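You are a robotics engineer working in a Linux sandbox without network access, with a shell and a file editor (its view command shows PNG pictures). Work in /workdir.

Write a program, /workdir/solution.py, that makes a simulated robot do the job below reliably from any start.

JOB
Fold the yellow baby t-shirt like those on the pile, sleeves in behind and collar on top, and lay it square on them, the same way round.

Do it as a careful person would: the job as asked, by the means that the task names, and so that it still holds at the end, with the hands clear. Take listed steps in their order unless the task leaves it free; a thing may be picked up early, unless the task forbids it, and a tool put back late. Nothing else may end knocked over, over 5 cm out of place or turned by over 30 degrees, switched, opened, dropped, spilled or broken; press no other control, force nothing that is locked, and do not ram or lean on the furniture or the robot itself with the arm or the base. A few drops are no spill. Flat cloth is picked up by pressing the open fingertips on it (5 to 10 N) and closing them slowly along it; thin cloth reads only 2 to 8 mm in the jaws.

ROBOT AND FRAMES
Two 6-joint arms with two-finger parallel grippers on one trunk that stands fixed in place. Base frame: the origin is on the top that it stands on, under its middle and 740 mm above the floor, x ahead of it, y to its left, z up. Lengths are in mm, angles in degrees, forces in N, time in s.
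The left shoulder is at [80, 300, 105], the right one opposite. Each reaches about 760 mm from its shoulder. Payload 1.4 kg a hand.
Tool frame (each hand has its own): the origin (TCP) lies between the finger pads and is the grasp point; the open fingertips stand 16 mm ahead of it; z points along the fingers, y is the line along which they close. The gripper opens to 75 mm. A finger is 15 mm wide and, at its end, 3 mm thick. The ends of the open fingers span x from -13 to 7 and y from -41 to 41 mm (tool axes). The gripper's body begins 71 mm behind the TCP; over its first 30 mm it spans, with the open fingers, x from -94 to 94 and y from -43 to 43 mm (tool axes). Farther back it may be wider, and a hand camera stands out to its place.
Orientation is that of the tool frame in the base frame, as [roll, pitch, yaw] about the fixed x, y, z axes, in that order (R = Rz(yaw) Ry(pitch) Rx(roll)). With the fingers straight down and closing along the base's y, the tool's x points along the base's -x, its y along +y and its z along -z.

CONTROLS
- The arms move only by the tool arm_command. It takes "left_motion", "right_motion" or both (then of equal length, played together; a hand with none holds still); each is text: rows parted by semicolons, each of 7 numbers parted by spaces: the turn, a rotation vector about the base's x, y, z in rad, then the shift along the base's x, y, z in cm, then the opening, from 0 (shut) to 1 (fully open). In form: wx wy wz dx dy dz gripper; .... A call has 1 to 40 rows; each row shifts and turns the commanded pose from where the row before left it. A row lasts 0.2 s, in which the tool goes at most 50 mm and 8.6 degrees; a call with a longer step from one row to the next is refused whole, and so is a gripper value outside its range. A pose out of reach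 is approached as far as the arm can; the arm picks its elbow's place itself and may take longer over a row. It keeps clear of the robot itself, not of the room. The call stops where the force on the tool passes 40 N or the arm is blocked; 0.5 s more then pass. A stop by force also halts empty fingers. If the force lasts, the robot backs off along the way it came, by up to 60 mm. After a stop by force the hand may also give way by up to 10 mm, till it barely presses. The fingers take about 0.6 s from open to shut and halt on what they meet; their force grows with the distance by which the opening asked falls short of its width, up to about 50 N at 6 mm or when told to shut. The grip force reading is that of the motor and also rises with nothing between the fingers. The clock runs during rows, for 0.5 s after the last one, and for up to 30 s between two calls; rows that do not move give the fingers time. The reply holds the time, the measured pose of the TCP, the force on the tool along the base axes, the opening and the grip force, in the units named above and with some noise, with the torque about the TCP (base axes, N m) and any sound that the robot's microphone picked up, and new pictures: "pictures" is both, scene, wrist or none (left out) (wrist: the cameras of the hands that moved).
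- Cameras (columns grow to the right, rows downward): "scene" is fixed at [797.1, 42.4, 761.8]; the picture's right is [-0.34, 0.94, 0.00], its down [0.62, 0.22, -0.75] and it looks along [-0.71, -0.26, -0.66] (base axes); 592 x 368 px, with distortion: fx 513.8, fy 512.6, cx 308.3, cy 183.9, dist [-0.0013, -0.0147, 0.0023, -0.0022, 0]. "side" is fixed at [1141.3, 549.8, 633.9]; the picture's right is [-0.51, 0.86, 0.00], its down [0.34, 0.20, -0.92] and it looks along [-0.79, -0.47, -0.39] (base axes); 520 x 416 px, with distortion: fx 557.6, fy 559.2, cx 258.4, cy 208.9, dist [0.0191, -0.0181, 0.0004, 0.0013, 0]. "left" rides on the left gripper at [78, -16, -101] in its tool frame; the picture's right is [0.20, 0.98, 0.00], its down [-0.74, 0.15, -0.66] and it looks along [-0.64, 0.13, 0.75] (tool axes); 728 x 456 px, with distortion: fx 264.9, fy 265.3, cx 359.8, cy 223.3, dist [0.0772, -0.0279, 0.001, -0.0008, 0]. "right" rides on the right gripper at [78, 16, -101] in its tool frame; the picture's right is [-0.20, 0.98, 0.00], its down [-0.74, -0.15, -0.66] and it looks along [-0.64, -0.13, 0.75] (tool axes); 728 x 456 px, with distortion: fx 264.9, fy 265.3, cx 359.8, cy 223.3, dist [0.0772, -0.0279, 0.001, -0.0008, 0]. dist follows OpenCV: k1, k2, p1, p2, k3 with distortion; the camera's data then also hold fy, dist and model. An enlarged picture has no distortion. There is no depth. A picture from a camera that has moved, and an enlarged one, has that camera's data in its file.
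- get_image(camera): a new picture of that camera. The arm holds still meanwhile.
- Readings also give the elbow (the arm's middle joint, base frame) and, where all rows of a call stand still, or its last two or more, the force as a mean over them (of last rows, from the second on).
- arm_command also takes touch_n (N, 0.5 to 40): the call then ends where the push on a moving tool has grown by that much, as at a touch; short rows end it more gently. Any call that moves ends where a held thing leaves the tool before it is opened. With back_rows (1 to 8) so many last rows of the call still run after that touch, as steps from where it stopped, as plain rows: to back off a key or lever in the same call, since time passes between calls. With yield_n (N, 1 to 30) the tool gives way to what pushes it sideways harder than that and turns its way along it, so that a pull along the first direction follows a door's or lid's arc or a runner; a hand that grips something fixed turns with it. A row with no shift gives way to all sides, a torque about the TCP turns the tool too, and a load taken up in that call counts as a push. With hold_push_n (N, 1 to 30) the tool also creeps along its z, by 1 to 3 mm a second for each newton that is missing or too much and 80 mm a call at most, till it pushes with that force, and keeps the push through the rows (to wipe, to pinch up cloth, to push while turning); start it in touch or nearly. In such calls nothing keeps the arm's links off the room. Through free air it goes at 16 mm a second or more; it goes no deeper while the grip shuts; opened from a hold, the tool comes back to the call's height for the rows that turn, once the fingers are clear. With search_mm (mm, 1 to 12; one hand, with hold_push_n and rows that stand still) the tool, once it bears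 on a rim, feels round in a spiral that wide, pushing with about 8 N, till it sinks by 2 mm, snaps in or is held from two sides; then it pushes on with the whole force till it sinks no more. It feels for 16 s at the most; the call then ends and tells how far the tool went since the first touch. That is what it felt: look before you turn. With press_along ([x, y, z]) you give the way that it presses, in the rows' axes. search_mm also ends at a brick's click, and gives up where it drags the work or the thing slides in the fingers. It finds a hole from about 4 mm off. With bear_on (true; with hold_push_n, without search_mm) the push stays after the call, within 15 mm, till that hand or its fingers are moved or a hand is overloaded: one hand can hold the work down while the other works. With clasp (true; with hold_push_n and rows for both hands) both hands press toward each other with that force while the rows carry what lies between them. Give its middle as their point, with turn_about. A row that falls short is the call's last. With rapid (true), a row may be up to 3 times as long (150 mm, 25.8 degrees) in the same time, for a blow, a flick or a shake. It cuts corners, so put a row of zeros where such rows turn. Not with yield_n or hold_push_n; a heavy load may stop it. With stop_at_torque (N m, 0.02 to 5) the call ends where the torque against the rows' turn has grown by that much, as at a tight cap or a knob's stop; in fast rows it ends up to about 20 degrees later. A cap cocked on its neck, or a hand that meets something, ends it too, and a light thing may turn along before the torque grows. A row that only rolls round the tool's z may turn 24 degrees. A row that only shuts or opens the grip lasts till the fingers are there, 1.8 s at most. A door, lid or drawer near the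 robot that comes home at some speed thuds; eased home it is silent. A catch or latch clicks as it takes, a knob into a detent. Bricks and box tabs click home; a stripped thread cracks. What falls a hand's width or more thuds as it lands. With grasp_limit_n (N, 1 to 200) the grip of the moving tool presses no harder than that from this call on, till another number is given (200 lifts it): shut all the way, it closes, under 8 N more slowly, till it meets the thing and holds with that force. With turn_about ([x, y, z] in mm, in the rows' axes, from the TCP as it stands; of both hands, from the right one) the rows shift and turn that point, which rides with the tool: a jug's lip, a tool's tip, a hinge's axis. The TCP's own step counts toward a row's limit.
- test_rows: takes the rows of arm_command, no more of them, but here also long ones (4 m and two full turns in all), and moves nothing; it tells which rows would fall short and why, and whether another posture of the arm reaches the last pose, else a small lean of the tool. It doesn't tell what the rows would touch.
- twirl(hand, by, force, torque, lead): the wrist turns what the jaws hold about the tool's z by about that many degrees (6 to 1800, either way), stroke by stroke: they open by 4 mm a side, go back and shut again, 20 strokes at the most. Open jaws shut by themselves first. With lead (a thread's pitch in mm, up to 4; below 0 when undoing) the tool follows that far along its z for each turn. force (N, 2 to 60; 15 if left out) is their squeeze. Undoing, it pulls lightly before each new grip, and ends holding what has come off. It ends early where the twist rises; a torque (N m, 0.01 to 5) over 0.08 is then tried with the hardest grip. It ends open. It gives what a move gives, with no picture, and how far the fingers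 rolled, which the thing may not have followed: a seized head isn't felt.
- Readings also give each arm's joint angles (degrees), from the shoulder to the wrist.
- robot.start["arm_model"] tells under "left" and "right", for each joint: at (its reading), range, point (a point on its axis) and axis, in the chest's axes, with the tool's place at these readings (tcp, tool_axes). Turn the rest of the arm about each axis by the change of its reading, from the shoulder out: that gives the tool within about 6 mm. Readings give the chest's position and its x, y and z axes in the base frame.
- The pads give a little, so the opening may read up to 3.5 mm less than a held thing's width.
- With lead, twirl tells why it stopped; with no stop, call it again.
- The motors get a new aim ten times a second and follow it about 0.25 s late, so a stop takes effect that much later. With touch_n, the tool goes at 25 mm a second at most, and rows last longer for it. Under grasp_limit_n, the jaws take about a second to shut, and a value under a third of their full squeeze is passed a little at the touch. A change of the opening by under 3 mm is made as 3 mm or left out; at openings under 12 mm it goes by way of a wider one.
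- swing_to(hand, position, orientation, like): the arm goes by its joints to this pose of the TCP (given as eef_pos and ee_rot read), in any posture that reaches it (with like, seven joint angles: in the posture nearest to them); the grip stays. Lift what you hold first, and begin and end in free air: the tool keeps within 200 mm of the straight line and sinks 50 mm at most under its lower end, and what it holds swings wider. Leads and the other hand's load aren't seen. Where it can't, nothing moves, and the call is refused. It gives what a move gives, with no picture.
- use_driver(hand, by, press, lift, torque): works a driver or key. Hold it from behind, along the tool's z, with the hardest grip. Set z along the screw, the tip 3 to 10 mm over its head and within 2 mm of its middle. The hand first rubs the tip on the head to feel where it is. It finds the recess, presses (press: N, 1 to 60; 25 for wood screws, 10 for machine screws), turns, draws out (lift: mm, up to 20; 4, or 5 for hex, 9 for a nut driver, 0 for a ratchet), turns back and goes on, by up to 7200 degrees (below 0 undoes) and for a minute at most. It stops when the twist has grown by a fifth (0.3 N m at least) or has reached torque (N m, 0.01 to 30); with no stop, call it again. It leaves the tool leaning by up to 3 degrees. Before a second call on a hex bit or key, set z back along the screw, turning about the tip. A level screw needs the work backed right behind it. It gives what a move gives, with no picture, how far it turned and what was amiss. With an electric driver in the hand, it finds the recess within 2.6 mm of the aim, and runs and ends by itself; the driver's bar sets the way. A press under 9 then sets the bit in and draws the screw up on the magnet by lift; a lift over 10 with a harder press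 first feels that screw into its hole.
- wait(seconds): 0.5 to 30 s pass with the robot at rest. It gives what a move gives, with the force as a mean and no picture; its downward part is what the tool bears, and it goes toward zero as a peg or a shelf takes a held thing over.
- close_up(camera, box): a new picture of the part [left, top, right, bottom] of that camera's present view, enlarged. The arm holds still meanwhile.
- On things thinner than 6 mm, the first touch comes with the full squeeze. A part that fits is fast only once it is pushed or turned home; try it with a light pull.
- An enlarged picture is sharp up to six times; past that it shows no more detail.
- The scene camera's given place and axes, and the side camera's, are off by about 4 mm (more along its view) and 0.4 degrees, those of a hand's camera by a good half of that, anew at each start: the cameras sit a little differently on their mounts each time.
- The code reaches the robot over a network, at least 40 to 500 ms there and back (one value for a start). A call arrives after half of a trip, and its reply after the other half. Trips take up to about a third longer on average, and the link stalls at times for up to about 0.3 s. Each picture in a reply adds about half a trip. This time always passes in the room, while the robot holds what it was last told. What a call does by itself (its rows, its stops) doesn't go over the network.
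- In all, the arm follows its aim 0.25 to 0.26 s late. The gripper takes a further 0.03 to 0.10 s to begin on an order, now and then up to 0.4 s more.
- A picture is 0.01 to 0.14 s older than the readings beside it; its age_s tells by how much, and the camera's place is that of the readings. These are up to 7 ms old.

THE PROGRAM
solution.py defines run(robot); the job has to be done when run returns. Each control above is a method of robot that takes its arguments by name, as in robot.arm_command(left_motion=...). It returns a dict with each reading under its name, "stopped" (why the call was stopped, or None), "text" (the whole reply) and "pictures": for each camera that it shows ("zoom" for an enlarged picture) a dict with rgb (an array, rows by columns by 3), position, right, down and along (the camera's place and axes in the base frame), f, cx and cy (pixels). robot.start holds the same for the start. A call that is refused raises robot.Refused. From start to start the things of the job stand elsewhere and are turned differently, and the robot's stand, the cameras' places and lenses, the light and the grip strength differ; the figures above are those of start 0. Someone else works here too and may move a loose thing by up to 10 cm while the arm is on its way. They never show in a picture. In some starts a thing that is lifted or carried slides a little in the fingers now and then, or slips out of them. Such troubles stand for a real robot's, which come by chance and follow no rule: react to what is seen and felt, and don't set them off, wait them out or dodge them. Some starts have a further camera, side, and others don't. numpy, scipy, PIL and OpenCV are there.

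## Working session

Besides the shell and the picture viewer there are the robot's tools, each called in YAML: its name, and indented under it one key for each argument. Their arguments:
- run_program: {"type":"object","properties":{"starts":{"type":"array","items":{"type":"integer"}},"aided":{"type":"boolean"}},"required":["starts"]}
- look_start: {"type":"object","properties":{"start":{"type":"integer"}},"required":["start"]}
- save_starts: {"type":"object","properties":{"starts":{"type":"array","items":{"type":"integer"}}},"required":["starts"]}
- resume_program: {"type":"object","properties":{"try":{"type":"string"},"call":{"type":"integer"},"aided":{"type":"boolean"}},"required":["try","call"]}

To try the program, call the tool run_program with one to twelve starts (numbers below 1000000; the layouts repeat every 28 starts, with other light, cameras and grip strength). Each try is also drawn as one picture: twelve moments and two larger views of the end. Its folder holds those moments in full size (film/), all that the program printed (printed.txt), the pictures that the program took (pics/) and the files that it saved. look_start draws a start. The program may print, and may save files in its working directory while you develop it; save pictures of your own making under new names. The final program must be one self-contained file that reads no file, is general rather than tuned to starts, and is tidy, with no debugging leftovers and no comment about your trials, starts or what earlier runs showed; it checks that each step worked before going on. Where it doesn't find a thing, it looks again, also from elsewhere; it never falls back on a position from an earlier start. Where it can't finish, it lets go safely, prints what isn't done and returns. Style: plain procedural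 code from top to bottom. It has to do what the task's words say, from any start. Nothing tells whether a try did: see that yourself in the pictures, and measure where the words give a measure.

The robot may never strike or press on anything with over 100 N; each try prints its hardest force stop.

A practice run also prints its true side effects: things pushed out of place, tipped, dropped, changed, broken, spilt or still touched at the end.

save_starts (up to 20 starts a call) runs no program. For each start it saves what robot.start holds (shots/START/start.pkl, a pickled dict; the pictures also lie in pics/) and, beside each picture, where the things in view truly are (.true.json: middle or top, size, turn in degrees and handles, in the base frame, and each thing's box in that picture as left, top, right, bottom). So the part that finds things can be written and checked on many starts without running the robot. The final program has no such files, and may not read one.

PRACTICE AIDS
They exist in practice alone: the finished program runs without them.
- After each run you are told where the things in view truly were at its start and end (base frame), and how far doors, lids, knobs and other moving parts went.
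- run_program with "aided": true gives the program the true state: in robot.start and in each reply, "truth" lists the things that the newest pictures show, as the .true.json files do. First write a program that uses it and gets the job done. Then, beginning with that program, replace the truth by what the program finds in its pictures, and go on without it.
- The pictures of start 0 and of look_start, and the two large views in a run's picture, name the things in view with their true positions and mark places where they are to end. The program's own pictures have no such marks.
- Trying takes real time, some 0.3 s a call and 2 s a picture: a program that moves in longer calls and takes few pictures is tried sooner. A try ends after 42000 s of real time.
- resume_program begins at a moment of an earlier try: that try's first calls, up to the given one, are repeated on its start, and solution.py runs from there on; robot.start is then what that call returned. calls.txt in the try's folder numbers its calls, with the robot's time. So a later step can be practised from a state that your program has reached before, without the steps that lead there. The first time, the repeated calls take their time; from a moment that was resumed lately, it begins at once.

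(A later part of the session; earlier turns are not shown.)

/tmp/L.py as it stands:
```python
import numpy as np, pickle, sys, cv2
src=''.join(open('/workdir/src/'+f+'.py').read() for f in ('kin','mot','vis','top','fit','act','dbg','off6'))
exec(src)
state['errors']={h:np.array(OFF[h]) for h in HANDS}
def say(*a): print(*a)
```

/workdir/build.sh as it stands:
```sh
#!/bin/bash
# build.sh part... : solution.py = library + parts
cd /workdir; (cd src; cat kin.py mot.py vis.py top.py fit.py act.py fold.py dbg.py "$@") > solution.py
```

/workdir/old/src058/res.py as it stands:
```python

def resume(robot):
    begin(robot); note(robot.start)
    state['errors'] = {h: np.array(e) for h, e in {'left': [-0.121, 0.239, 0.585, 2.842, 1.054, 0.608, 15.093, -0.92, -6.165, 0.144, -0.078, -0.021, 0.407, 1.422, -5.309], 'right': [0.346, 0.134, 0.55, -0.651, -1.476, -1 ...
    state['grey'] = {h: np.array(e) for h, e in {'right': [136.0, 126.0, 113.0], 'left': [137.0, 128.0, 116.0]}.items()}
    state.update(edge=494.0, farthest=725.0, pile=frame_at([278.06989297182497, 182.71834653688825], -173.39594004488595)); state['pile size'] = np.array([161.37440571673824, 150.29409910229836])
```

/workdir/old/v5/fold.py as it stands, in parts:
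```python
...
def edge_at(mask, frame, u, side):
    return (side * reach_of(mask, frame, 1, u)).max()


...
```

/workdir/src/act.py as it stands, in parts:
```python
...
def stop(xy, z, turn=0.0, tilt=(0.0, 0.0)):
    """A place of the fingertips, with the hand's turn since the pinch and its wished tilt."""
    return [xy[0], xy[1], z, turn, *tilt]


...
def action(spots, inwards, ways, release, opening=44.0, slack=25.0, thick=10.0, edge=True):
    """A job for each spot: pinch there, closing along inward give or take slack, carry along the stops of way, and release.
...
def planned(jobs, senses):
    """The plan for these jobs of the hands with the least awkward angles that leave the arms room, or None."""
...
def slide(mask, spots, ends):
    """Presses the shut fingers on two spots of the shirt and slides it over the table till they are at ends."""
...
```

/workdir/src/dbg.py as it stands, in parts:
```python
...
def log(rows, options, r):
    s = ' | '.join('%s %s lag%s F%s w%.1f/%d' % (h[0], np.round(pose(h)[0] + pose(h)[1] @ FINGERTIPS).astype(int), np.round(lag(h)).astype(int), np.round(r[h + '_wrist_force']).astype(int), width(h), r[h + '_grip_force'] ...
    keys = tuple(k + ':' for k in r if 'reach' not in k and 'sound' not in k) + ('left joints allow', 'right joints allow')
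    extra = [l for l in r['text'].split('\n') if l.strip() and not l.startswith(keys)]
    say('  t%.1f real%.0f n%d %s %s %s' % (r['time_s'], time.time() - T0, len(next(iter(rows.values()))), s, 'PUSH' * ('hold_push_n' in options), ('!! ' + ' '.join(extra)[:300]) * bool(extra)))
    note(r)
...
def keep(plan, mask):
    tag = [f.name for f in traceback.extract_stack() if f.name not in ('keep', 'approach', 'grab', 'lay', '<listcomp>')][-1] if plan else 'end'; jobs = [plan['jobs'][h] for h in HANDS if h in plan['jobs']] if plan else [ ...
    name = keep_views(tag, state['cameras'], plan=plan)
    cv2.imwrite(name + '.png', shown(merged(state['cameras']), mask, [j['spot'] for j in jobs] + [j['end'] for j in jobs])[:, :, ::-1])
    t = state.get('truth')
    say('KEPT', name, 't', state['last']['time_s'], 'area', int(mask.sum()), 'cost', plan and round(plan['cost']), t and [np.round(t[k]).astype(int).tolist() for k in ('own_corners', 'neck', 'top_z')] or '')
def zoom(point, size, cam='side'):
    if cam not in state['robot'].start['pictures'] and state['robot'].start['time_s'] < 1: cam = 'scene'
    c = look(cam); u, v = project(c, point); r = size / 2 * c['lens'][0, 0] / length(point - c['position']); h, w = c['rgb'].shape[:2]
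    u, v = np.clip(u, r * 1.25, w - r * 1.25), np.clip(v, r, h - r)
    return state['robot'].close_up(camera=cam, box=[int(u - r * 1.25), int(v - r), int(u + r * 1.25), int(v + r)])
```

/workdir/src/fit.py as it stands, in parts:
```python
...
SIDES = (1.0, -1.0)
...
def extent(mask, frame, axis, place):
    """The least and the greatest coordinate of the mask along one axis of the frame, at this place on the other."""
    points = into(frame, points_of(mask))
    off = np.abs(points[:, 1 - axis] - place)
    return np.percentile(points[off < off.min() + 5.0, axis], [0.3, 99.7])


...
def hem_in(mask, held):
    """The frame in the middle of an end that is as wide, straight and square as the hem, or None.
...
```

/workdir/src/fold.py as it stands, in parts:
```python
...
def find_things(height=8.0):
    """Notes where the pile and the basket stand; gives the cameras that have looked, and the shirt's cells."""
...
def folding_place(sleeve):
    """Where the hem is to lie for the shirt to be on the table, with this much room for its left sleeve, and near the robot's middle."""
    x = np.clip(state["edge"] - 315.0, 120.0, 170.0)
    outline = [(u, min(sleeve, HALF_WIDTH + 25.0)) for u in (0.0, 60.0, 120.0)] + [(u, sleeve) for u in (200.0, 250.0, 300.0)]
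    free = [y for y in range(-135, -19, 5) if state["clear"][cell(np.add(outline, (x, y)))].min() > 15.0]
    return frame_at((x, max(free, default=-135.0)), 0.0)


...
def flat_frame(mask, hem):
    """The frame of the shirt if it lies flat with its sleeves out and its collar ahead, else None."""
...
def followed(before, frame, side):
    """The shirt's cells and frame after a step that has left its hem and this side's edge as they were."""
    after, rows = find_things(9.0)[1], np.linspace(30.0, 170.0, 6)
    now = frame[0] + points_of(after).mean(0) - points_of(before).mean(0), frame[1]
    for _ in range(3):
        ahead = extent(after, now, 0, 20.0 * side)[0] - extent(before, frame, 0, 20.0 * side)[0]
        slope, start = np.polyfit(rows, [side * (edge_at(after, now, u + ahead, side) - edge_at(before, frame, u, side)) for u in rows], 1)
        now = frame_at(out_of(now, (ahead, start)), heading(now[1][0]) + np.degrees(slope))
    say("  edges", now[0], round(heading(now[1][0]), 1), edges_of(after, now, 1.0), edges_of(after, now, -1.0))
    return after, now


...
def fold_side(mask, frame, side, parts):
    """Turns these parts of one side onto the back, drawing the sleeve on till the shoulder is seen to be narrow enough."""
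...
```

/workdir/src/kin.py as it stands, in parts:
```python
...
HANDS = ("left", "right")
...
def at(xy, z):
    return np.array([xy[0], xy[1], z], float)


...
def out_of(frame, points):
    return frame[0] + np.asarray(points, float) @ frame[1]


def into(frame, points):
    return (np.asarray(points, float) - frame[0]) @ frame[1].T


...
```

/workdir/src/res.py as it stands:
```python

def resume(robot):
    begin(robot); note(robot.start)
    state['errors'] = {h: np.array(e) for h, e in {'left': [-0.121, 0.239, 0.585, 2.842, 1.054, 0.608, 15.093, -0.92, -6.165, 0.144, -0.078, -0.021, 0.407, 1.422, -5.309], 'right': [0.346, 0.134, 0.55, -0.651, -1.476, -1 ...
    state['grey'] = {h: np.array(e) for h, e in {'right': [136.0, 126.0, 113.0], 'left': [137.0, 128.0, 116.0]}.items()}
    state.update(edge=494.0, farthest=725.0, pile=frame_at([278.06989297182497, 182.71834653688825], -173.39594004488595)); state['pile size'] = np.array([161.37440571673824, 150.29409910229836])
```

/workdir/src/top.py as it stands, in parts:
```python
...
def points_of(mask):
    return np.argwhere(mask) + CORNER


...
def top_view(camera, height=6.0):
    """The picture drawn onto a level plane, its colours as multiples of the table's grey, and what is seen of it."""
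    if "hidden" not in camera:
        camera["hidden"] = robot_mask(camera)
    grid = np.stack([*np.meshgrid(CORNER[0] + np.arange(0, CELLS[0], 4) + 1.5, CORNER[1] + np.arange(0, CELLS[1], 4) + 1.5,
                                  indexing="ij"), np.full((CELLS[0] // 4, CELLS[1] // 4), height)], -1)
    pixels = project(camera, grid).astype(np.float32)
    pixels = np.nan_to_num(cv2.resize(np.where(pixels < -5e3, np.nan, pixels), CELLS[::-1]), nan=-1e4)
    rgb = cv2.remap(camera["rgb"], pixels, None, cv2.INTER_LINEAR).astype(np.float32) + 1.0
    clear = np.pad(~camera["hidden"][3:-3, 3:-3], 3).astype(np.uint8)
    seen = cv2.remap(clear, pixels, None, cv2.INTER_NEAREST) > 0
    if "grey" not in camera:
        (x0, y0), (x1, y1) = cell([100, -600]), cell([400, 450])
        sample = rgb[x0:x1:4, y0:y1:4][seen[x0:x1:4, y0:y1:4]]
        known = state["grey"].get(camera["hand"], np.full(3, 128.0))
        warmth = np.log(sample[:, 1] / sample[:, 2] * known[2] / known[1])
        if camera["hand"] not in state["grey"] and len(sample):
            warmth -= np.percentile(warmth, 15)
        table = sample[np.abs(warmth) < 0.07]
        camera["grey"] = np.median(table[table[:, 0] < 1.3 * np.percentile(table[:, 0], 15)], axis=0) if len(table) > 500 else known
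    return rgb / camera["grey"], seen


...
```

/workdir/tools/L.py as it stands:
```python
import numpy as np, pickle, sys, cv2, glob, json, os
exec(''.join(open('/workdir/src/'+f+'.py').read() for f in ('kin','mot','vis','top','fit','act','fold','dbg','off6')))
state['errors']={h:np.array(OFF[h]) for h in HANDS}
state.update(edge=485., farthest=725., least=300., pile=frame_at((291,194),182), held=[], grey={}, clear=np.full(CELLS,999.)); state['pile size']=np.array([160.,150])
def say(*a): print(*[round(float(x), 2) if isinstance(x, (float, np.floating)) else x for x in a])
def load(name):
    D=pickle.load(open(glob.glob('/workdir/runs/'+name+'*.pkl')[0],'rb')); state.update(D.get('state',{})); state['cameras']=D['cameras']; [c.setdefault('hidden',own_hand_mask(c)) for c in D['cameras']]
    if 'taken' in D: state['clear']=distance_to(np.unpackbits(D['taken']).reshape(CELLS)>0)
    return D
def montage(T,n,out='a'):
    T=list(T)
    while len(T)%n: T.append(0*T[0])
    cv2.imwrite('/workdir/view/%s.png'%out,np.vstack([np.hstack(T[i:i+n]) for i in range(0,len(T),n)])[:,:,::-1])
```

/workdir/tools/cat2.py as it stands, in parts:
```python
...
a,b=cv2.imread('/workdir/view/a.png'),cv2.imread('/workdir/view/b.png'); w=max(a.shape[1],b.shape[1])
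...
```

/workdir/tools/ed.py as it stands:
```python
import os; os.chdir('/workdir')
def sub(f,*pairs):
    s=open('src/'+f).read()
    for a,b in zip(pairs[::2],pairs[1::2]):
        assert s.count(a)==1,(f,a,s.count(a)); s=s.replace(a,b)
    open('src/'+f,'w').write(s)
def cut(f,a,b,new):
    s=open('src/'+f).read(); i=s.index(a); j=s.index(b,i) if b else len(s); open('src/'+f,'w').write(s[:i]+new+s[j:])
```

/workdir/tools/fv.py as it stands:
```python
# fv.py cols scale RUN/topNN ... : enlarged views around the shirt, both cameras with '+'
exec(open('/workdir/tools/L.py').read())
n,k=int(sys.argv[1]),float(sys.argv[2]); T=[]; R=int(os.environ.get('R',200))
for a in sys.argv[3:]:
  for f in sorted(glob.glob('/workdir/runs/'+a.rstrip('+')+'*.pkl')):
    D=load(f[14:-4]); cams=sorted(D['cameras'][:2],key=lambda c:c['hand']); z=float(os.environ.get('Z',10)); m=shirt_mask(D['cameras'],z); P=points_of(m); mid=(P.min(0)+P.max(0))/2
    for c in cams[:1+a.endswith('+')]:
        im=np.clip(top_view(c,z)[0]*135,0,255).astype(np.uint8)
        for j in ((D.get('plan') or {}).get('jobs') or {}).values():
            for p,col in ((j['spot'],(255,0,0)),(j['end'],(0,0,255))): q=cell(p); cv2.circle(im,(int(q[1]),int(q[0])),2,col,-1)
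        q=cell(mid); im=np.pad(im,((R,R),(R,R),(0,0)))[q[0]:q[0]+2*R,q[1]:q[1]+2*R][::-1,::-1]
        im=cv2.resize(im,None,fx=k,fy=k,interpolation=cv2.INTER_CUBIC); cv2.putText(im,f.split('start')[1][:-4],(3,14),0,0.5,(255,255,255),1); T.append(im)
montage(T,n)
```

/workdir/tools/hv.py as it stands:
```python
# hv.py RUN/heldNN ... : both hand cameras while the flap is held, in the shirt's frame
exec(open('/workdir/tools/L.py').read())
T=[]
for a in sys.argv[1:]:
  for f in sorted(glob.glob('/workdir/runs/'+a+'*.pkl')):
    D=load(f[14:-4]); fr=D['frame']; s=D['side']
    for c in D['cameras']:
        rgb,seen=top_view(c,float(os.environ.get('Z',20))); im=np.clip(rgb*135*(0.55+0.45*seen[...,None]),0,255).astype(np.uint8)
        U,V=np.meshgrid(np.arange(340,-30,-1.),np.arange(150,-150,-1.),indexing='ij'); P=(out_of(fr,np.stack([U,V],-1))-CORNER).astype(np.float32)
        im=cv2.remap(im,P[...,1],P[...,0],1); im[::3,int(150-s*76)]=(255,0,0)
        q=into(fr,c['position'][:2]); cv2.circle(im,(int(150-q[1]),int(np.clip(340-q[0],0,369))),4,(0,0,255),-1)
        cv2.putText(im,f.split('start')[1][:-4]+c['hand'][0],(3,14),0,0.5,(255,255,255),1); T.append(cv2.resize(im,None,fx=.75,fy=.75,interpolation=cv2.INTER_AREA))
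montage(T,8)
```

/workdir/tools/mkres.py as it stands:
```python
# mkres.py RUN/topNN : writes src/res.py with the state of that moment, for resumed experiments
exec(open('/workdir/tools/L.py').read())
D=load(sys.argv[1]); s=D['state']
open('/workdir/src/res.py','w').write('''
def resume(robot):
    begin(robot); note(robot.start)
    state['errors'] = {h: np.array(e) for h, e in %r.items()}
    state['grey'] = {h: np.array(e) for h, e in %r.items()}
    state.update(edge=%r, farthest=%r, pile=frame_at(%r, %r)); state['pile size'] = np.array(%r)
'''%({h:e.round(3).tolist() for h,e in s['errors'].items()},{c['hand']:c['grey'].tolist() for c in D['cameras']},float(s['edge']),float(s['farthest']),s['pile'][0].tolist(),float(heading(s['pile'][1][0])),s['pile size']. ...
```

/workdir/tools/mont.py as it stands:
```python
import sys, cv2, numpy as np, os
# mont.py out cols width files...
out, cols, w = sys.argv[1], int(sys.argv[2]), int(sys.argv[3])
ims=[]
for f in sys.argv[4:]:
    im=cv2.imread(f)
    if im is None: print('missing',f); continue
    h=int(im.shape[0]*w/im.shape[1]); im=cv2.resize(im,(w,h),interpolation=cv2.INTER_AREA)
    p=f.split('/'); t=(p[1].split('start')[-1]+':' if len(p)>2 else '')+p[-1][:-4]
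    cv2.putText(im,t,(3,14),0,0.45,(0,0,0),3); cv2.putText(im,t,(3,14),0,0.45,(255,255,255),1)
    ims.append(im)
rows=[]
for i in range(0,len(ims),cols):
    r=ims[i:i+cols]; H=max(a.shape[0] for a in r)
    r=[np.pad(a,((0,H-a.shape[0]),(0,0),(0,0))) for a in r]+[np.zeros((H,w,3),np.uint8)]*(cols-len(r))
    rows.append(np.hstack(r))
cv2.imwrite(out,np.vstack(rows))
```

View /workdir/view/a.png

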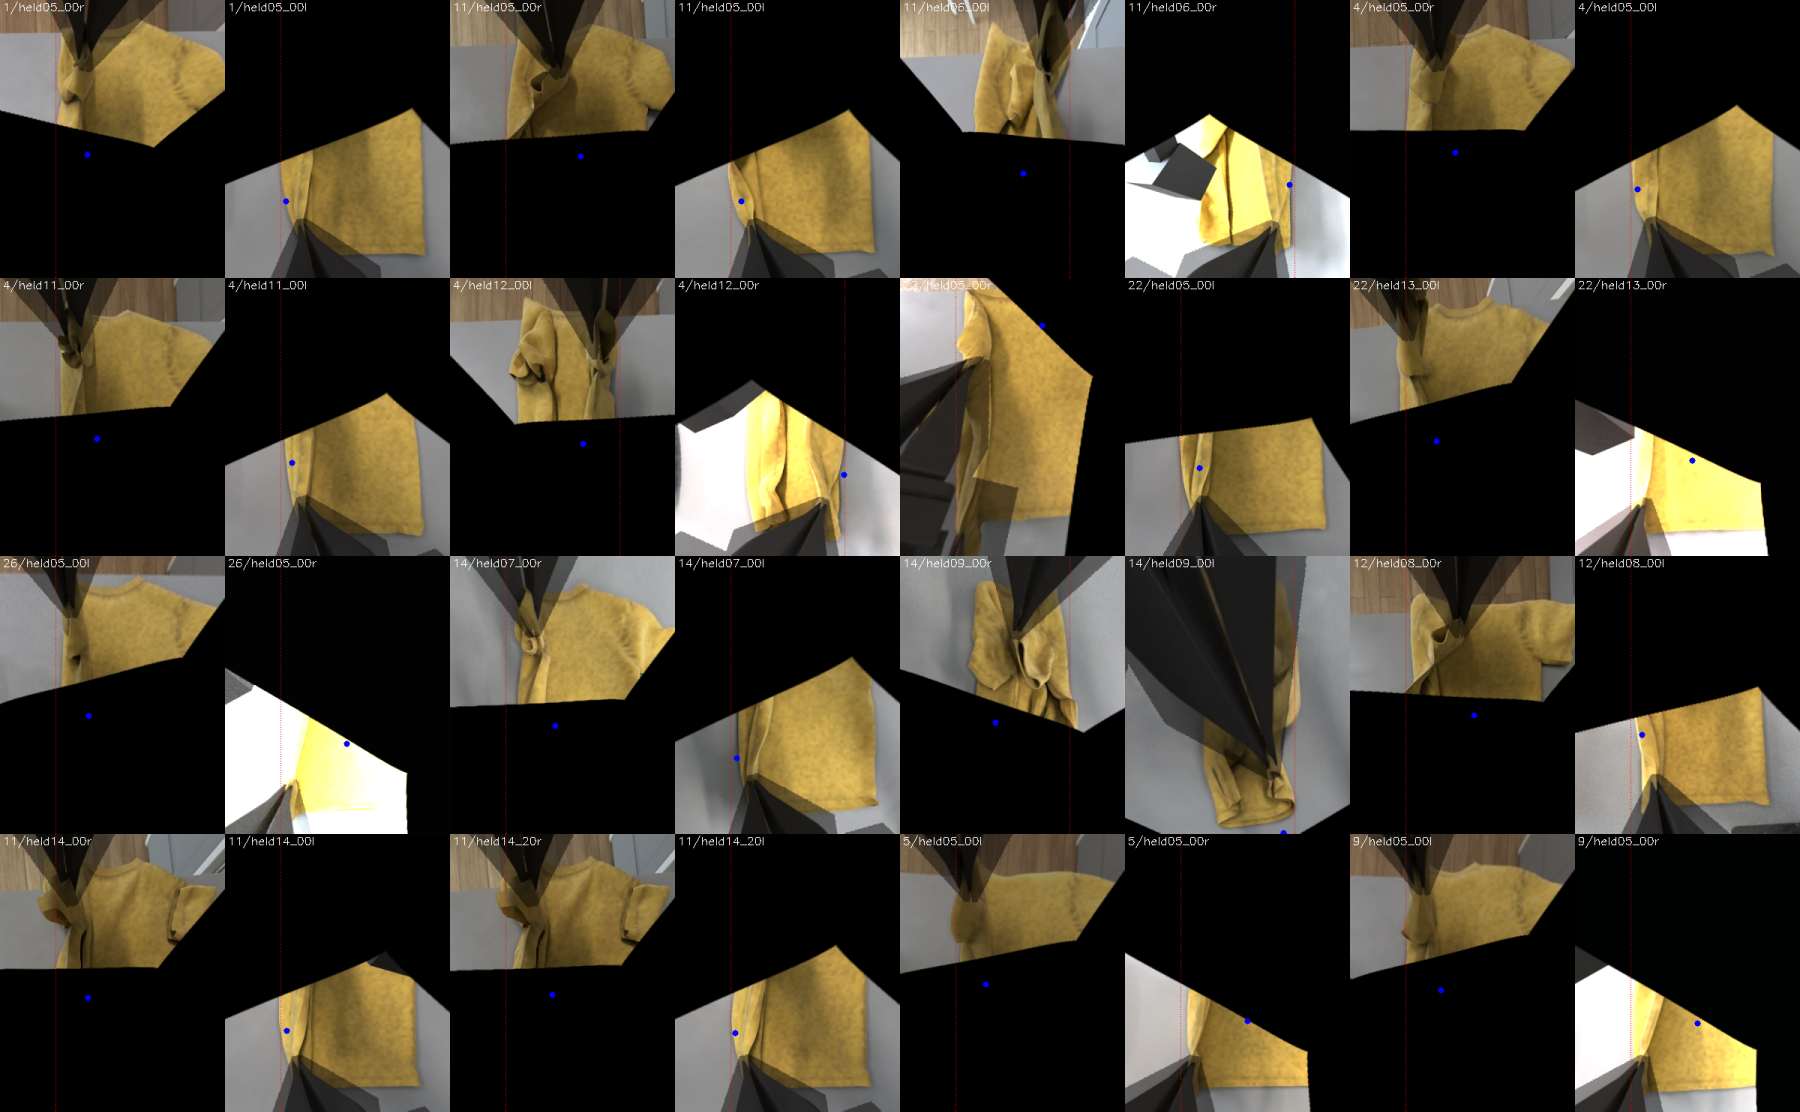

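```bash
cd /workdir; for s in 9 11 14; do grep -A22 "^PACKET" runs/059_start$s/log.txt | grep -v 'gone\|  pile \[' | head -19 | sed 's/ real[0-9]*//; s/  */ /g' | cut -c1-190; ls runs/059_start$s/pics | grep -i zoom; done; python3 tools/mont.py view/a.png 3 600 runs/059_start{9,11,14}/pics/*zoom*.png
```

```text
PACKET [296. -40.] -0.23 [193. 150.] 192.84 0.9
KEPT top09_stack t 241.8 area 26015 cost 119 [[[424, -94, 44], [420, -7, 23], [427, 1, 18], [404, -45, 30]], [490, -31, 4], 51]
 t246.4 n15 l [300 11 103] lag[ 3 0 -1] F[0 1 2] w55.9/0 | r [303 -99 104] lag[ 2 1 -1] F[-3 -1 -1] w56.4/0 
 t247.6 n2 r [ 301 -102 51] lag[4 4 0] F[0 1 1] w56.4/0 | l [298 14 52] lag[ 4 -3 -1] F[-1 0 1] w55.9/0 
 t248.6 n2 r [307 -99 9] lag[ 2 3 -1] F[0 0 2] w56.4/0 | l [302 10 8] lag[ 3 -1 -2] F[0 2 2] w55.9/0 
 t251.1 n10 r [332 -88 2] lag[-1 -5 -5] F[-4 -6 12] w7.3/18 | l [331 2 4] lag[-2 4 -5] F[-4 4 12] w8.5/20 PUSH 
 t254.4 n13 r [231 147 236] lag[-3 -4 -2] F[-1 -4 -5] w7.0/16 | l [230 244 233] lag[-3 0 -1] F[ 0 -2 2] w7.6/15 
 pile now [296. 189.] -178.91 [23805, 4169, 3269]
 t257.5 n10 r [354 144 71] lag[-4 -1 2] F[-3 -1 0] w7.0/16 | l [349 243 66] lag[0 2 1] F[-3 -1 0] w7.5/14 
 t259.3 n5 r [386 141 123] lag[-2 2 6] F[6 4 1] w35.9/0 | l [385 243 119] lag[-2 2 3] F[1 0 1] w36.1/0 
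 held True
 t263.7 n19 l [299 305 373] lag[-2 -1 1] F[ 1 -1 0] w0.0/39 | r [ 215 -537 408] lag[-5 -2 2] F[1 0 1] w0.0/41 
 t268.1 n18 l [343 17 434] lag[ 1 -1 3] F[0 0 0] w0.0/38 | r [ 337 -163 394] lag[2 1 2] F[-2 1 -2] w0.0/42 
RESULT [-100. 80. -75. 75.] turn 5.3 [178. 147.] 0.9 collar [166. 26.] 0.35
KEPT top10_end t 268.1 area 23584 cost None [[[288, 132, 43], [271, 245, 48], [251, 205, 41], [249, 182, 49]], [214, 203, 43], 94]
 t273.2 n18 l [299 301 377] lag[-1 3 -3] F[1 0 2] w0.0/39 | r [ 209 -537 407] lag[ 0 -2 3] F[ 0 0 -2] w0.0/41 
 t277.5 n18 l [344 17 437] lag[ 0 -1 1] F[-2 1 -4] w0.0/39 | r [ 338 -163 394] lag[1 1 1] F[ 1 -2 3] w0.0/41 
SPREAD [(array([330., 208.]), 180)] 0 False 250.0
KEPT top11_spread t 277.5 area 23183 cost 22 [[[288, 132, 43], [271, 245, 48], [251, 205, 41], [249, 182, 49]], [214, 203, 43], 94]
131_zoom.json
131_zoom.png
PACKET [319. -46.] 0.13 [177. 142.] 177.03 0.85
KEPT top08_stack t 239.9 area 21277 cost 161 [[[441, -40, 68], [435, 16, 29], [428, -39, 17], [398, -77, 27]], [502, -44, -6], 72]
 t245.9 n16 l [317 1 104] lag[ 1 -3 2] F[ 3 -2 1] w56.2/0 | r [334 -99 103] lag[ 2 -1 -2] F[-1 0 2] w56.2/0 
 t247.0 n2 r [ 331 -106 47] lag[5 6 3] F[1 1 1] w56.2/0 | l [315 2 53] lag[ 3 -4 1] F[-1 -1 1] w56.2/0 
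 t248.0 n2 r [338 -99 6] lag[1 4 0] F[-2 0 2] w56.2/0 | l [316 -3 10] lag[ 4 -2 -1] F[-1 0 2] w56.2/0 
 t251.1 n10 r [365 -92 -2] lag[-2 0 -5] F[-4 -3 11] w7.6/18 | l [344 -16 -1] lag[ 0 7 -5] F[-1 2 8] w6.0/11 PUSH 
 t254.9 n15 r [234 210 219] lag[0 7 0] F[-1 -3 -1] w7.2/14 | l [224 306 214] lag[-3 2 2] F[ 0 -2 -1] w4.0/54 
 pile now [246. 267.] -171.2 [8763, 10529, 2064]
 t258.1 n11 r [310 226 71] lag[-4 2 1] F[0 0 2] w7.1/15 | l [294 315 62] lag[-1 3 3] F[-1 -1 -1] w3.6/55 
 t259.8 n5 r [341 230 129] lag[0 3 4] F[3 1 1] w35.8/0 | l [327 321 115] lag[0 2 6] F[ 0 1 -1] w35.6/0 
 held True
 t263.9 n18 l [314 303 359] lag[1 1 8] F[ 0 -1 -1] w0.0/42 | r [ 232 -540 399] lag[1 0 2] F[2 1 3] w0.0/42 
 t268.4 n18 l [360 14 430] lag[2 1 0] F[-1 1 -3] w0.0/42 | r [ 363 -166 383] lag[-1 3 3] F[-2 0 -1] w0.0/42 
RESULT [-82. 70. -81. 83.] turn 12.1 [149. 156.] 0.83 collar [116. 36.] 0.43
KEPT top09_end t 268.4 area 19226 cost None [[[226, 259, 44], [232, 348, 32], [201, 238, 66], [245, 252, 50]], [202, 210, 43], 96]
 t273.4 n18 l [319 303 368] lag[-3 0 -2] F[-1 0 -2] w0.0/42 | r [ 236 -539 401] lag[-3 -2 -1] F[1 0 2] w0.0/42 
 t277.8 n18 l [365 17 433] lag[-3 -2 -3] F[-2 1 -4] w0.0/42 | r [ 361 -165 386] lag[1 3 0] F[ 1 -1 2] w0.0/42 
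SPREAD [(array([270., 296.]), 180)] 0 False 250.0
KEPT top10_spread t 277.8 area 16159 cost 22 [[[226, 259, 44], [232, 348, 32], [201, 238, 66], [245, 252, 50]], [202, 210, 43], 96]
125_zoom.json
125_zoom.png
PACKET [315. -50.] 5.68 [173. 142.] 172.92 0.9
KEPT top11_stack t 292.9 area 22149 cost 63 [[[467, -37, 29], [437, -23, 9], [360, 10, 24], [397, -17, 25]], [495, -37, 2], 48]
 t297.9 n15 l [315 -2 105] lag[ 0 2 -2] F[1 1 2] w56.3/0 | r [327 -97 103] lag[ 3 -2 0] F[ 0 -1 1] w56.3/0 
 t299.1 n2 r [ 325 -101 51] lag[5 1 1] F[0 0 1] w56.3/0 | l [311 3 52] lag[ 5 -3 -1] F[0 0 1] w56.3/0 
 t300.1 n2 r [333 -99 8] lag[2 1 0] F[-1 1 1] w56.3/0 | l [318 -1 10] lag[ 2 0 -2] F[0 0 2] w56.3/0 
 t302.7 n10 r [361 -88 0] lag[-3 -6 -5] F[-5 -3 13] w7.2/17 | l [347 -11 7] lag[-3 9 -5] F[-4 3 10] w7.8/14 PUSH 
 t306.9 n18 r [ 336 -108 28] lag[-3 0 3] F[-3 -1 0] w6.7/14 | l [356 -16 28] lag[ 1 -1 3] F[-4 2 0] w7.0/9 
 t308.5 n5 r [ 370 -119 85] lag[-4 2 5] F[ 1 -1 -1] w35.7/0 | l [391 -26 83] lag[-1 0 8] F[ 1 0 -2] w36.2/0 
 held True
 t313.1 n20 l [289 301 371] lag[-3 2 1] F[ 0 -2 -2] w0.0/37 | r [ 206 -542 408] lag[-3 -2 3] F[ 0 1 -3] w0.0/40 
 t317.7 n18 l [332 18 432] lag[ 0 -3 4] F[-3 2 -4] w0.0/37 | r [ 333 -168 395] lag[0 2 0] F[0 0 1] w0.0/40 
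RESULT [ 84. 262. 351. 524.] turn 157.81 [155. 153.] 0.94 collar [181. 26.] 0.6
KEPT top12_end t 317.7 area 22307 cost None [[[247, -52, 2], [274, 2, 12], [327, 14, 14], [297, -29, 14]], [236, -59, 2], 51]
 t323.1 n18 l [286 303 373] lag[-1 0 0] F[ 1 -1 2] w0.0/37 | r [ 205 -541 408] lag[-2 -2 2] F[0 2 2] w0.0/41 
 t327.7 n18 l [330 16 434] lag[ 2 -1 2] F[-2 0 -4] w0.0/37 | r [ 332 -169 396] lag[1 2 0] F[ 0 -1 2] w0.0/40 
SPREAD [(array([ 213., -101.]), 96)] 0 True 430.0
KEPT top13_spread t 327.7 area 22632 cost 17 [[[247, -52, 2], [274, 2, 12], [327, 14, 14], [297, -29, 14]], [236, -59, 2], 51]
 t331.0 n8 l [306 393 278] lag[-1 3 3] F[2 1 1] w43.5/0 | r [ 219 -104 99] lag[ 1 2 -3] F[0 0 2] w44.4/0 
 t332.2 n2 r [ 217 -106 47] lag[ 3 3 -1] F[0 0 1] w44.4/0 
145_zoom.json
145_zoom.png
```

View /workdir/view/a.png

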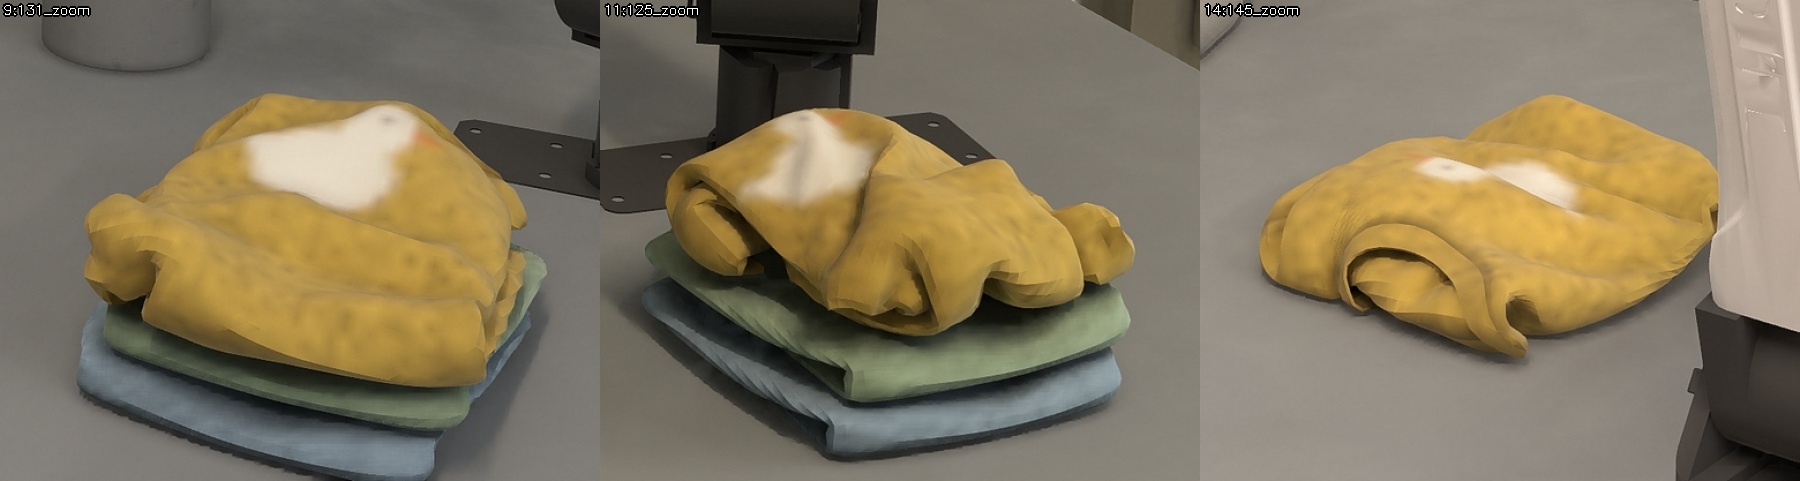

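```bash
cd /workdir; grep "KEPT top05" runs/059_start22/log.txt | cut -c1-60; awk 'NR>38 && NR<54' runs/059_start22/calls.txt | cut -c1-70; python3 tools/mkres.py 059_start22/top05; cat src/e29.py
```

```text
KEPT top05_fold_side t 173.4 area 88211 cost 34 [[[178, -226
39 128.5 s arm_command
40 131.7 s arm_command
41 136.6 s arm_command
42 146.5 s arm_command
43 148.1 s arm_command
44 149.4 s arm_command
45 152.0 s arm_command
46 155.9 s arm_command
47 157.2 s arm_command
48 162.3 s arm_command
49 164.1 s arm_command
50 168.5 s arm_command
51 173.4 s arm_command
52 181.3 s arm_command
53 182.9 s arm_command
HOVERS = (65.0,)
def push(mask, frame, by):
    """Pushes along the frame's first axis."""
    u = extent(mask, frame, 0, 0.0)[0]; way = heading(frame[1][0]); best = []
    for hand in HANDS:
        for yaw in (way, way + 180):
            axes = tool_axes(yaw); P = np.array([tcp_for(at(out_of(frame, (u + d, 0)), z), axes) for d, z in ((-28, 110), (-28, 47), (by - 6, 47), (by - 25, 52), (by - 30, 110))])
            best.append((room_for(hand, P, np.array([axes] * 5))[0].min(), hand, axes, P))
    r, hand, axes, P = max(best, key=lambda b: b[0]); say("push", hand, r)
    swing({**PARKED, hand: joints_for(hand, P[0], axes)[0]}, 70.0); move({hand: [(p, axes, 70.0) for p in P[1:]]}, speed=15.0)
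    cameras, mask = find_things(58.0); keep(None, mask); zoom(at(state["pile"][0], 50), 200)
    say("RESULT", np.percentile(into(state["pile"], points_of(mask)), [0.2, 99.8], axis=0).T.ravel()); return mask

def run(robot):
    resume(robot); flip(0.0); mask = shirt_mask(state["cameras"], 58.0)
    mask = push(mask, state["pile"], 25.0)
    push(mask, frame_at(state["pile"][0], heading(state["pile"][1][0]) - 90.0), 15.0)
```

```bash
cd /workdir; cat > /tmp/e.py <<'E'
exec(open('/workdir/tools/ed.py').read())
sub('top.py','table = sample[np.abs(warmth) < 0.07]','table = sample[(np.abs(warmth) < 0.07) & (sample[:, 0] > 0.55 * known[0])]')
sub('fold.py','''extent(after, now, 0, 20.0 * side)[0] - extent(before, frame, 0, 20.0 * side)[0]''','''np.percentile(into(now, points_of(after))[:, 0], 2) - np.percentile(into(frame, points_of(before))[:, 0], 2)''')
E
python3 /tmp/e.py; cat > src/e30.py <<'E'

P = dict(depth=16.0, end=60.0, low=32.0, opening=40.0, mirror=212.0, far_hand=True,
         arch=lambda s, e: [(s - 10, 20, 5), (s - 20, 29, 20), ((s - 20 + e) / 2, 32, 35), (e - 2, 30, 42), (e - 3, 23, 48), (e, 16, 50)])
SIDE_OFF = (0.0, 0.0, 1.0, 14.0), (2.0, 2.0, 1.0, 20.0), (14.0, 12.0, 1.0, 22.0), (30.0, 55.0, 0.7, 26.0)

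def side_folds(mask, frame, side, parts, pull=0.0):
    rows, out = np.arange(172.0, 300.0, 8.0), side * frame[1][1]
    edges = np.array([edge_at(mask, frame, u, side) for u in rows])
    cuff = min(np.average(rows, weights=np.maximum(edges - edges.max() + 30.0, 0.0)) + 14.0, 256.0)
    for low in (P['low'], P['low'] + 20.0):
        near, far = edge_at(mask, frame, low, side) - P['depth'], edge_at(mask, frame, cuff, side) - 20.0
        end = P['mirror'] - pull - far
        arches = {"body": (low, near, 0.0, P['arch'](near, P['end'])),
                  "sleeve": (cuff, far, 0.14, [(far - 12, 22, 0), (far - 24, 34, 0), ((far - 24 + end) / 2, 32 + 0.15 * (far - end), 0), (end, 38, 10), (end - 4, 30, 25), (end - 2, 22, 35)])}
        spots, ways = [], []
        for u, start, slant, arch in map(arches.get, parts):
            spots.append(out_of(frame, (u, side * start)))
            ways.append([stop(out_of(frame, (u + slant * (v - start), side * v)), z, 0.0, tilt * out) for v, z, tilt in arch])
        yield action(spots, [-out, -out], ways, SIDE_OFF, P['opening'], slack=30.0)

plain_plan = first_plan
def forced(hands):
    def f(actions, most=np.inf):
        for jobs in actions:
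            plans = [p for p in (planned(dict(zip(hands, jobs)), s) for s in itertools.product(SIDES, repeat=len(jobs))) if p]
            if plans: return min(plans, key=lambda p: p['cost'])
    return f

def run(robot):
    global first_plan
    resume(robot); cameras, mask = find_things(); frame = flat_frame(mask, hem_in(mask, []))
    for side in SIDES:
        if side < 0:
            first_plan = plain_plan
            place = folding_place(80.0); spots = [(u, edge_at(mask, frame, u, 1.0) - 20.0) for u in (55.0, 235.0)]
            slide(mask, out_of(frame, spots), out_of(place, spots)); mask, frame = followed(mask, frame, -1.0)
        first_plan = forced(HANDS[::-1] if (side > 0) == P['far_hand'] else HANDS)
        fold_side(mask, frame, side, ['body', 'sleeve']); mask, frame = followed(mask, frame, -side)
    keep(None, mask); zoom(at(points_of(mask).mean(0), 10), 260)
E
./build.sh res.py e30.py
```

```text
(no output)
```

resume_program:
  try: "059_start22"
  call: 49
  aided: true

```text
start 22: the program ran to its end; ended at 261 s after 39 calls; force stops 0; side effects: none; picture: runs/060_start22/film.png
truly, at the start (base frame, mm): baby t-shirt middle [273.0, -189.0, 28.0], its own corners (two of the hem, then the upper outer ends) [[303.0, -181.0, 1.0], [285.0, -147.0, 1.0], [212.0, -185.0, 1.0], [364.0, -148.0, 24.0]], the middle of its top edge [305.0, -264.0, 8.0], 25% lying open; folded baby t-shirt middle [279.0, 180.0, 30.0], turned 96.0 degrees; folded baby t-shirt middle [283.0, 177.0, 10.0], turned 93.0 degrees
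truly, at the end (base frame, mm): baby t-shirt middle [340.0, -35.0, 8.0], its own corners (two of the hem, then the upper outer ends) [[165.0, -64.0, 16.0], [168.0, 14.0, 16.0], [411.0, 17.0, 9.0], [398.0, -88.0, 36.0]], the middle of its top edge [496.0, -39.0, 2.0], 56% lying open; folded baby t-shirt middle [279.0, 180.0, 30.0], turned 96.0 degrees
```

```bash
cd /workdir; cat > tools/lab.sh <<'E'
#!/bin/bash
cd /workdir; r=$(ls runs | tail -1)
grep -A1 'PUSH\|^[A-JL-Z]\|edges\|held e' runs/$r/log.txt | grep -v '^--\|KEPT\|w0.0/[34]. *$' | sed 's/ real[0-9]*//; s/F\[[^]]*\] //g; s/\.\([] ]\)/\1/g; s/  */ /g' | cut -c1-170
R=195 Z=10 python3 tools/fv.py 5 0.95 $r/top; python3 tools/mont.py view/b.png 3 600 runs/$r/pics/*zoom*.png; python3 tools/cat2.py
E
chmod +x tools/lab.sh; cat tools/cat2.py; tools/lab.sh
```

```text
import cv2,numpy as np
a,b=cv2.imread('/workdir/view/a.png'),cv2.imread('/workdir/view/b.png'); w=max(a.shape[1],b.shape[1])
cv2.imwrite('/workdir/view/a.png',np.vstack([np.pad(i,((0,0),(0,w-i.shape[1]),(0,0))) for i in (a,b)]))
SIDE 1.0 [('right', 'body'), ('left', 'sleeve')]
 t187.0 n8 r [203 15 -2] lag[-5 -3 -5] w2.2/58 | l [407 64 -2] lag[ 3 -4 -5] w4.4/11 PUSH 
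 t189.6 n8 r [201 -46 29] lag[-2 3 3] w1.9/58 | l [402 -23 41] lag[0 2 0] w4.4/10 
 held excess 9.9 [85, 106, 107, 51] pull 0.0
 t191.8 n1 r [198 -43 30] lag[1 0 2] w1.9/58 | l [402 -38 41] lag[-1 0 0] w4.4/10 
 held excess -3.41 [78, 93, 93, 37] pull 16.82
 t194.2 n3 r [197 -45 13] lag[2 4 5] w1.9/58 | l [397 -43 25] lag[3 3 1] w4.1/11 
 edges [ 166 -107] 4.8 [84 84 84 84 80 78 76] [127 125 125 126 127 154 145]
 t216.2 n10 r [224 36 -1] lag[ 1 7 -5] w0.0/44 | l [403 28 1] lag[ 2 9 -5] w0.0/41 PUSH 
 edges [171 -27] -3.4 [87 89 88 87 83 82 80] [127 125 125 125 142 173 160]
SIDE -1.0 [('left', 'body'), ('right', 'sleeve')]
 t240.3 n8 l [ 197 -143 -1] lag[-1 2 -5] w2.2/58 | r [ 429 -195 -3] lag[-6 3 -5] w4.4/9 PUSH 
 t242.7 n8 l [197 -79 24] lag[ 3 -7 8] w2.2/58 | r [ 414 -103 42] lag[-3 -2 -1] w4.1/8 
 held excess 11.63 [78, 88, 92, 89] pull 0.0
 t245.2 n2 l [194 -87 30] lag[6 0 2] w2.2/57 | r [409 -90 40] lag[0 4 1] w4.1/8 
 held excess -16.19 [73, 75, 74, 36] pull 19.76
 t247.3 n2 l [194 -82 9] lag[ 6 -6 8] w1.9/57 | r [413 -78 24] lag[-4 -5 1] w4.1/9 
 edges [165 -43] 0.3 [87 88 87 87 83 79 75] [69 67 68 69 70 77 81]
```

View /workdir/view/a.png

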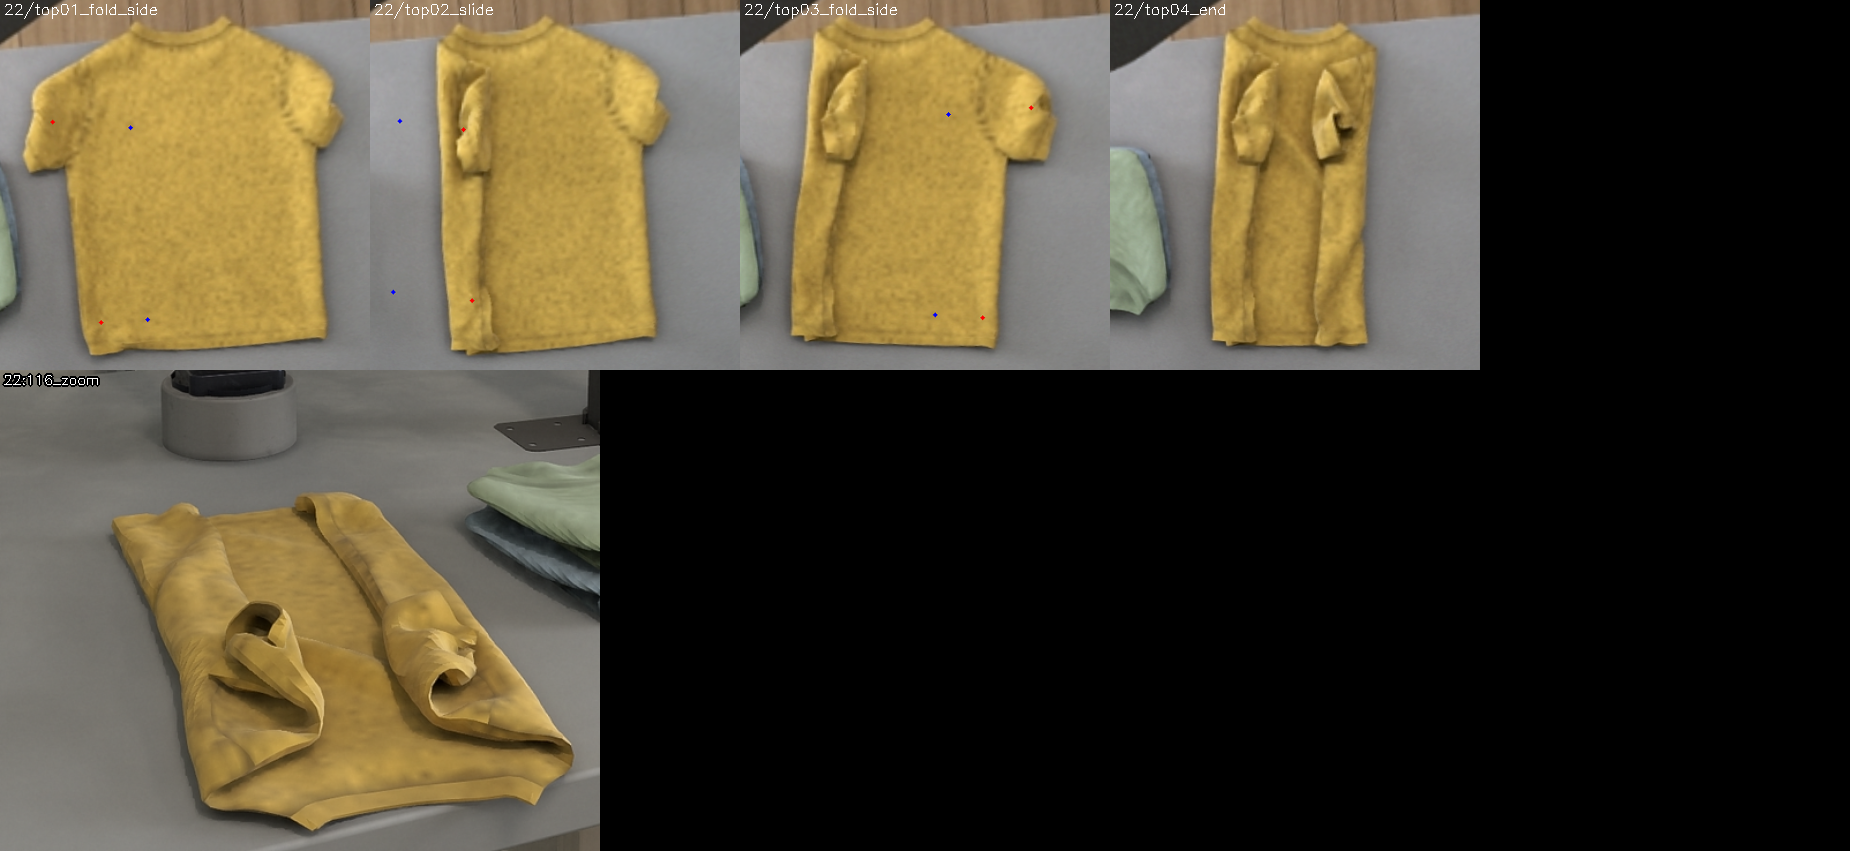

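```bash
cd /workdir; grep -A9 "^SIDE" runs/060_start22/log.txt | grep '^  t' | sed 's/ real[0-9]*//; s/  */ /g' | cut -c1-70;  Z=5 python3 tools/hv.py 060_start22/held
```

```text
 t181.8 n26 l [404 78 77] lag[2 1 0] F[-3 2 0] w40.0/0 | r [194 25 77]
 t183.4 n2 r [197 26 28] lag[ 2 2 -2] F[0 0 1] w40.0/0 | l [402 81 29]
 t184.7 n2 r [198 28 4] lag[ 1 1 -3] F[-1 0 1] w40.0/0 | l [405 78 5] 
 t187.0 n8 r [203 15 -2] lag[-5 -3 -5] F[-2 2 8] w2.2/58 | l [407 64 -
 t189.6 n8 r [201 -46 29] lag[-2 3 3] F[1 2 1] w1.9/58 | l [402 -23 41
 t191.8 n1 r [198 -43 30] lag[1 0 2] F[-1 -2 0] w1.9/58 | l [402 -38 4
 t234.6 n26 l [ 200 -159 81] lag[-3 0 -4] F[-1 5 -2] w40.0/0 | r [ 416
 t236.2 n2 l [ 198 -160 27] lag[-1 1 -1] F[-1 6 -1] w40.0/0 | r [ 413 
 t237.4 n2 l [ 195 -151 1] lag[ 2 -6 2] F[ 2 -4 4] w40.0/0 | r [ 420 -
 t240.3 n8 l [ 197 -143 -1] lag[-1 2 -5] F[-1 0 9] w2.2/58 | r [ 429 -
 t242.7 n8 l [197 -79 24] lag[ 3 -7 8] F[ 0 -3 -1] w2.2/58 | r [ 414 -
 t245.2 n2 l [194 -87 30] lag[6 0 2] F[-1 3 -1] w2.2/57 | r [409 -90 4
```

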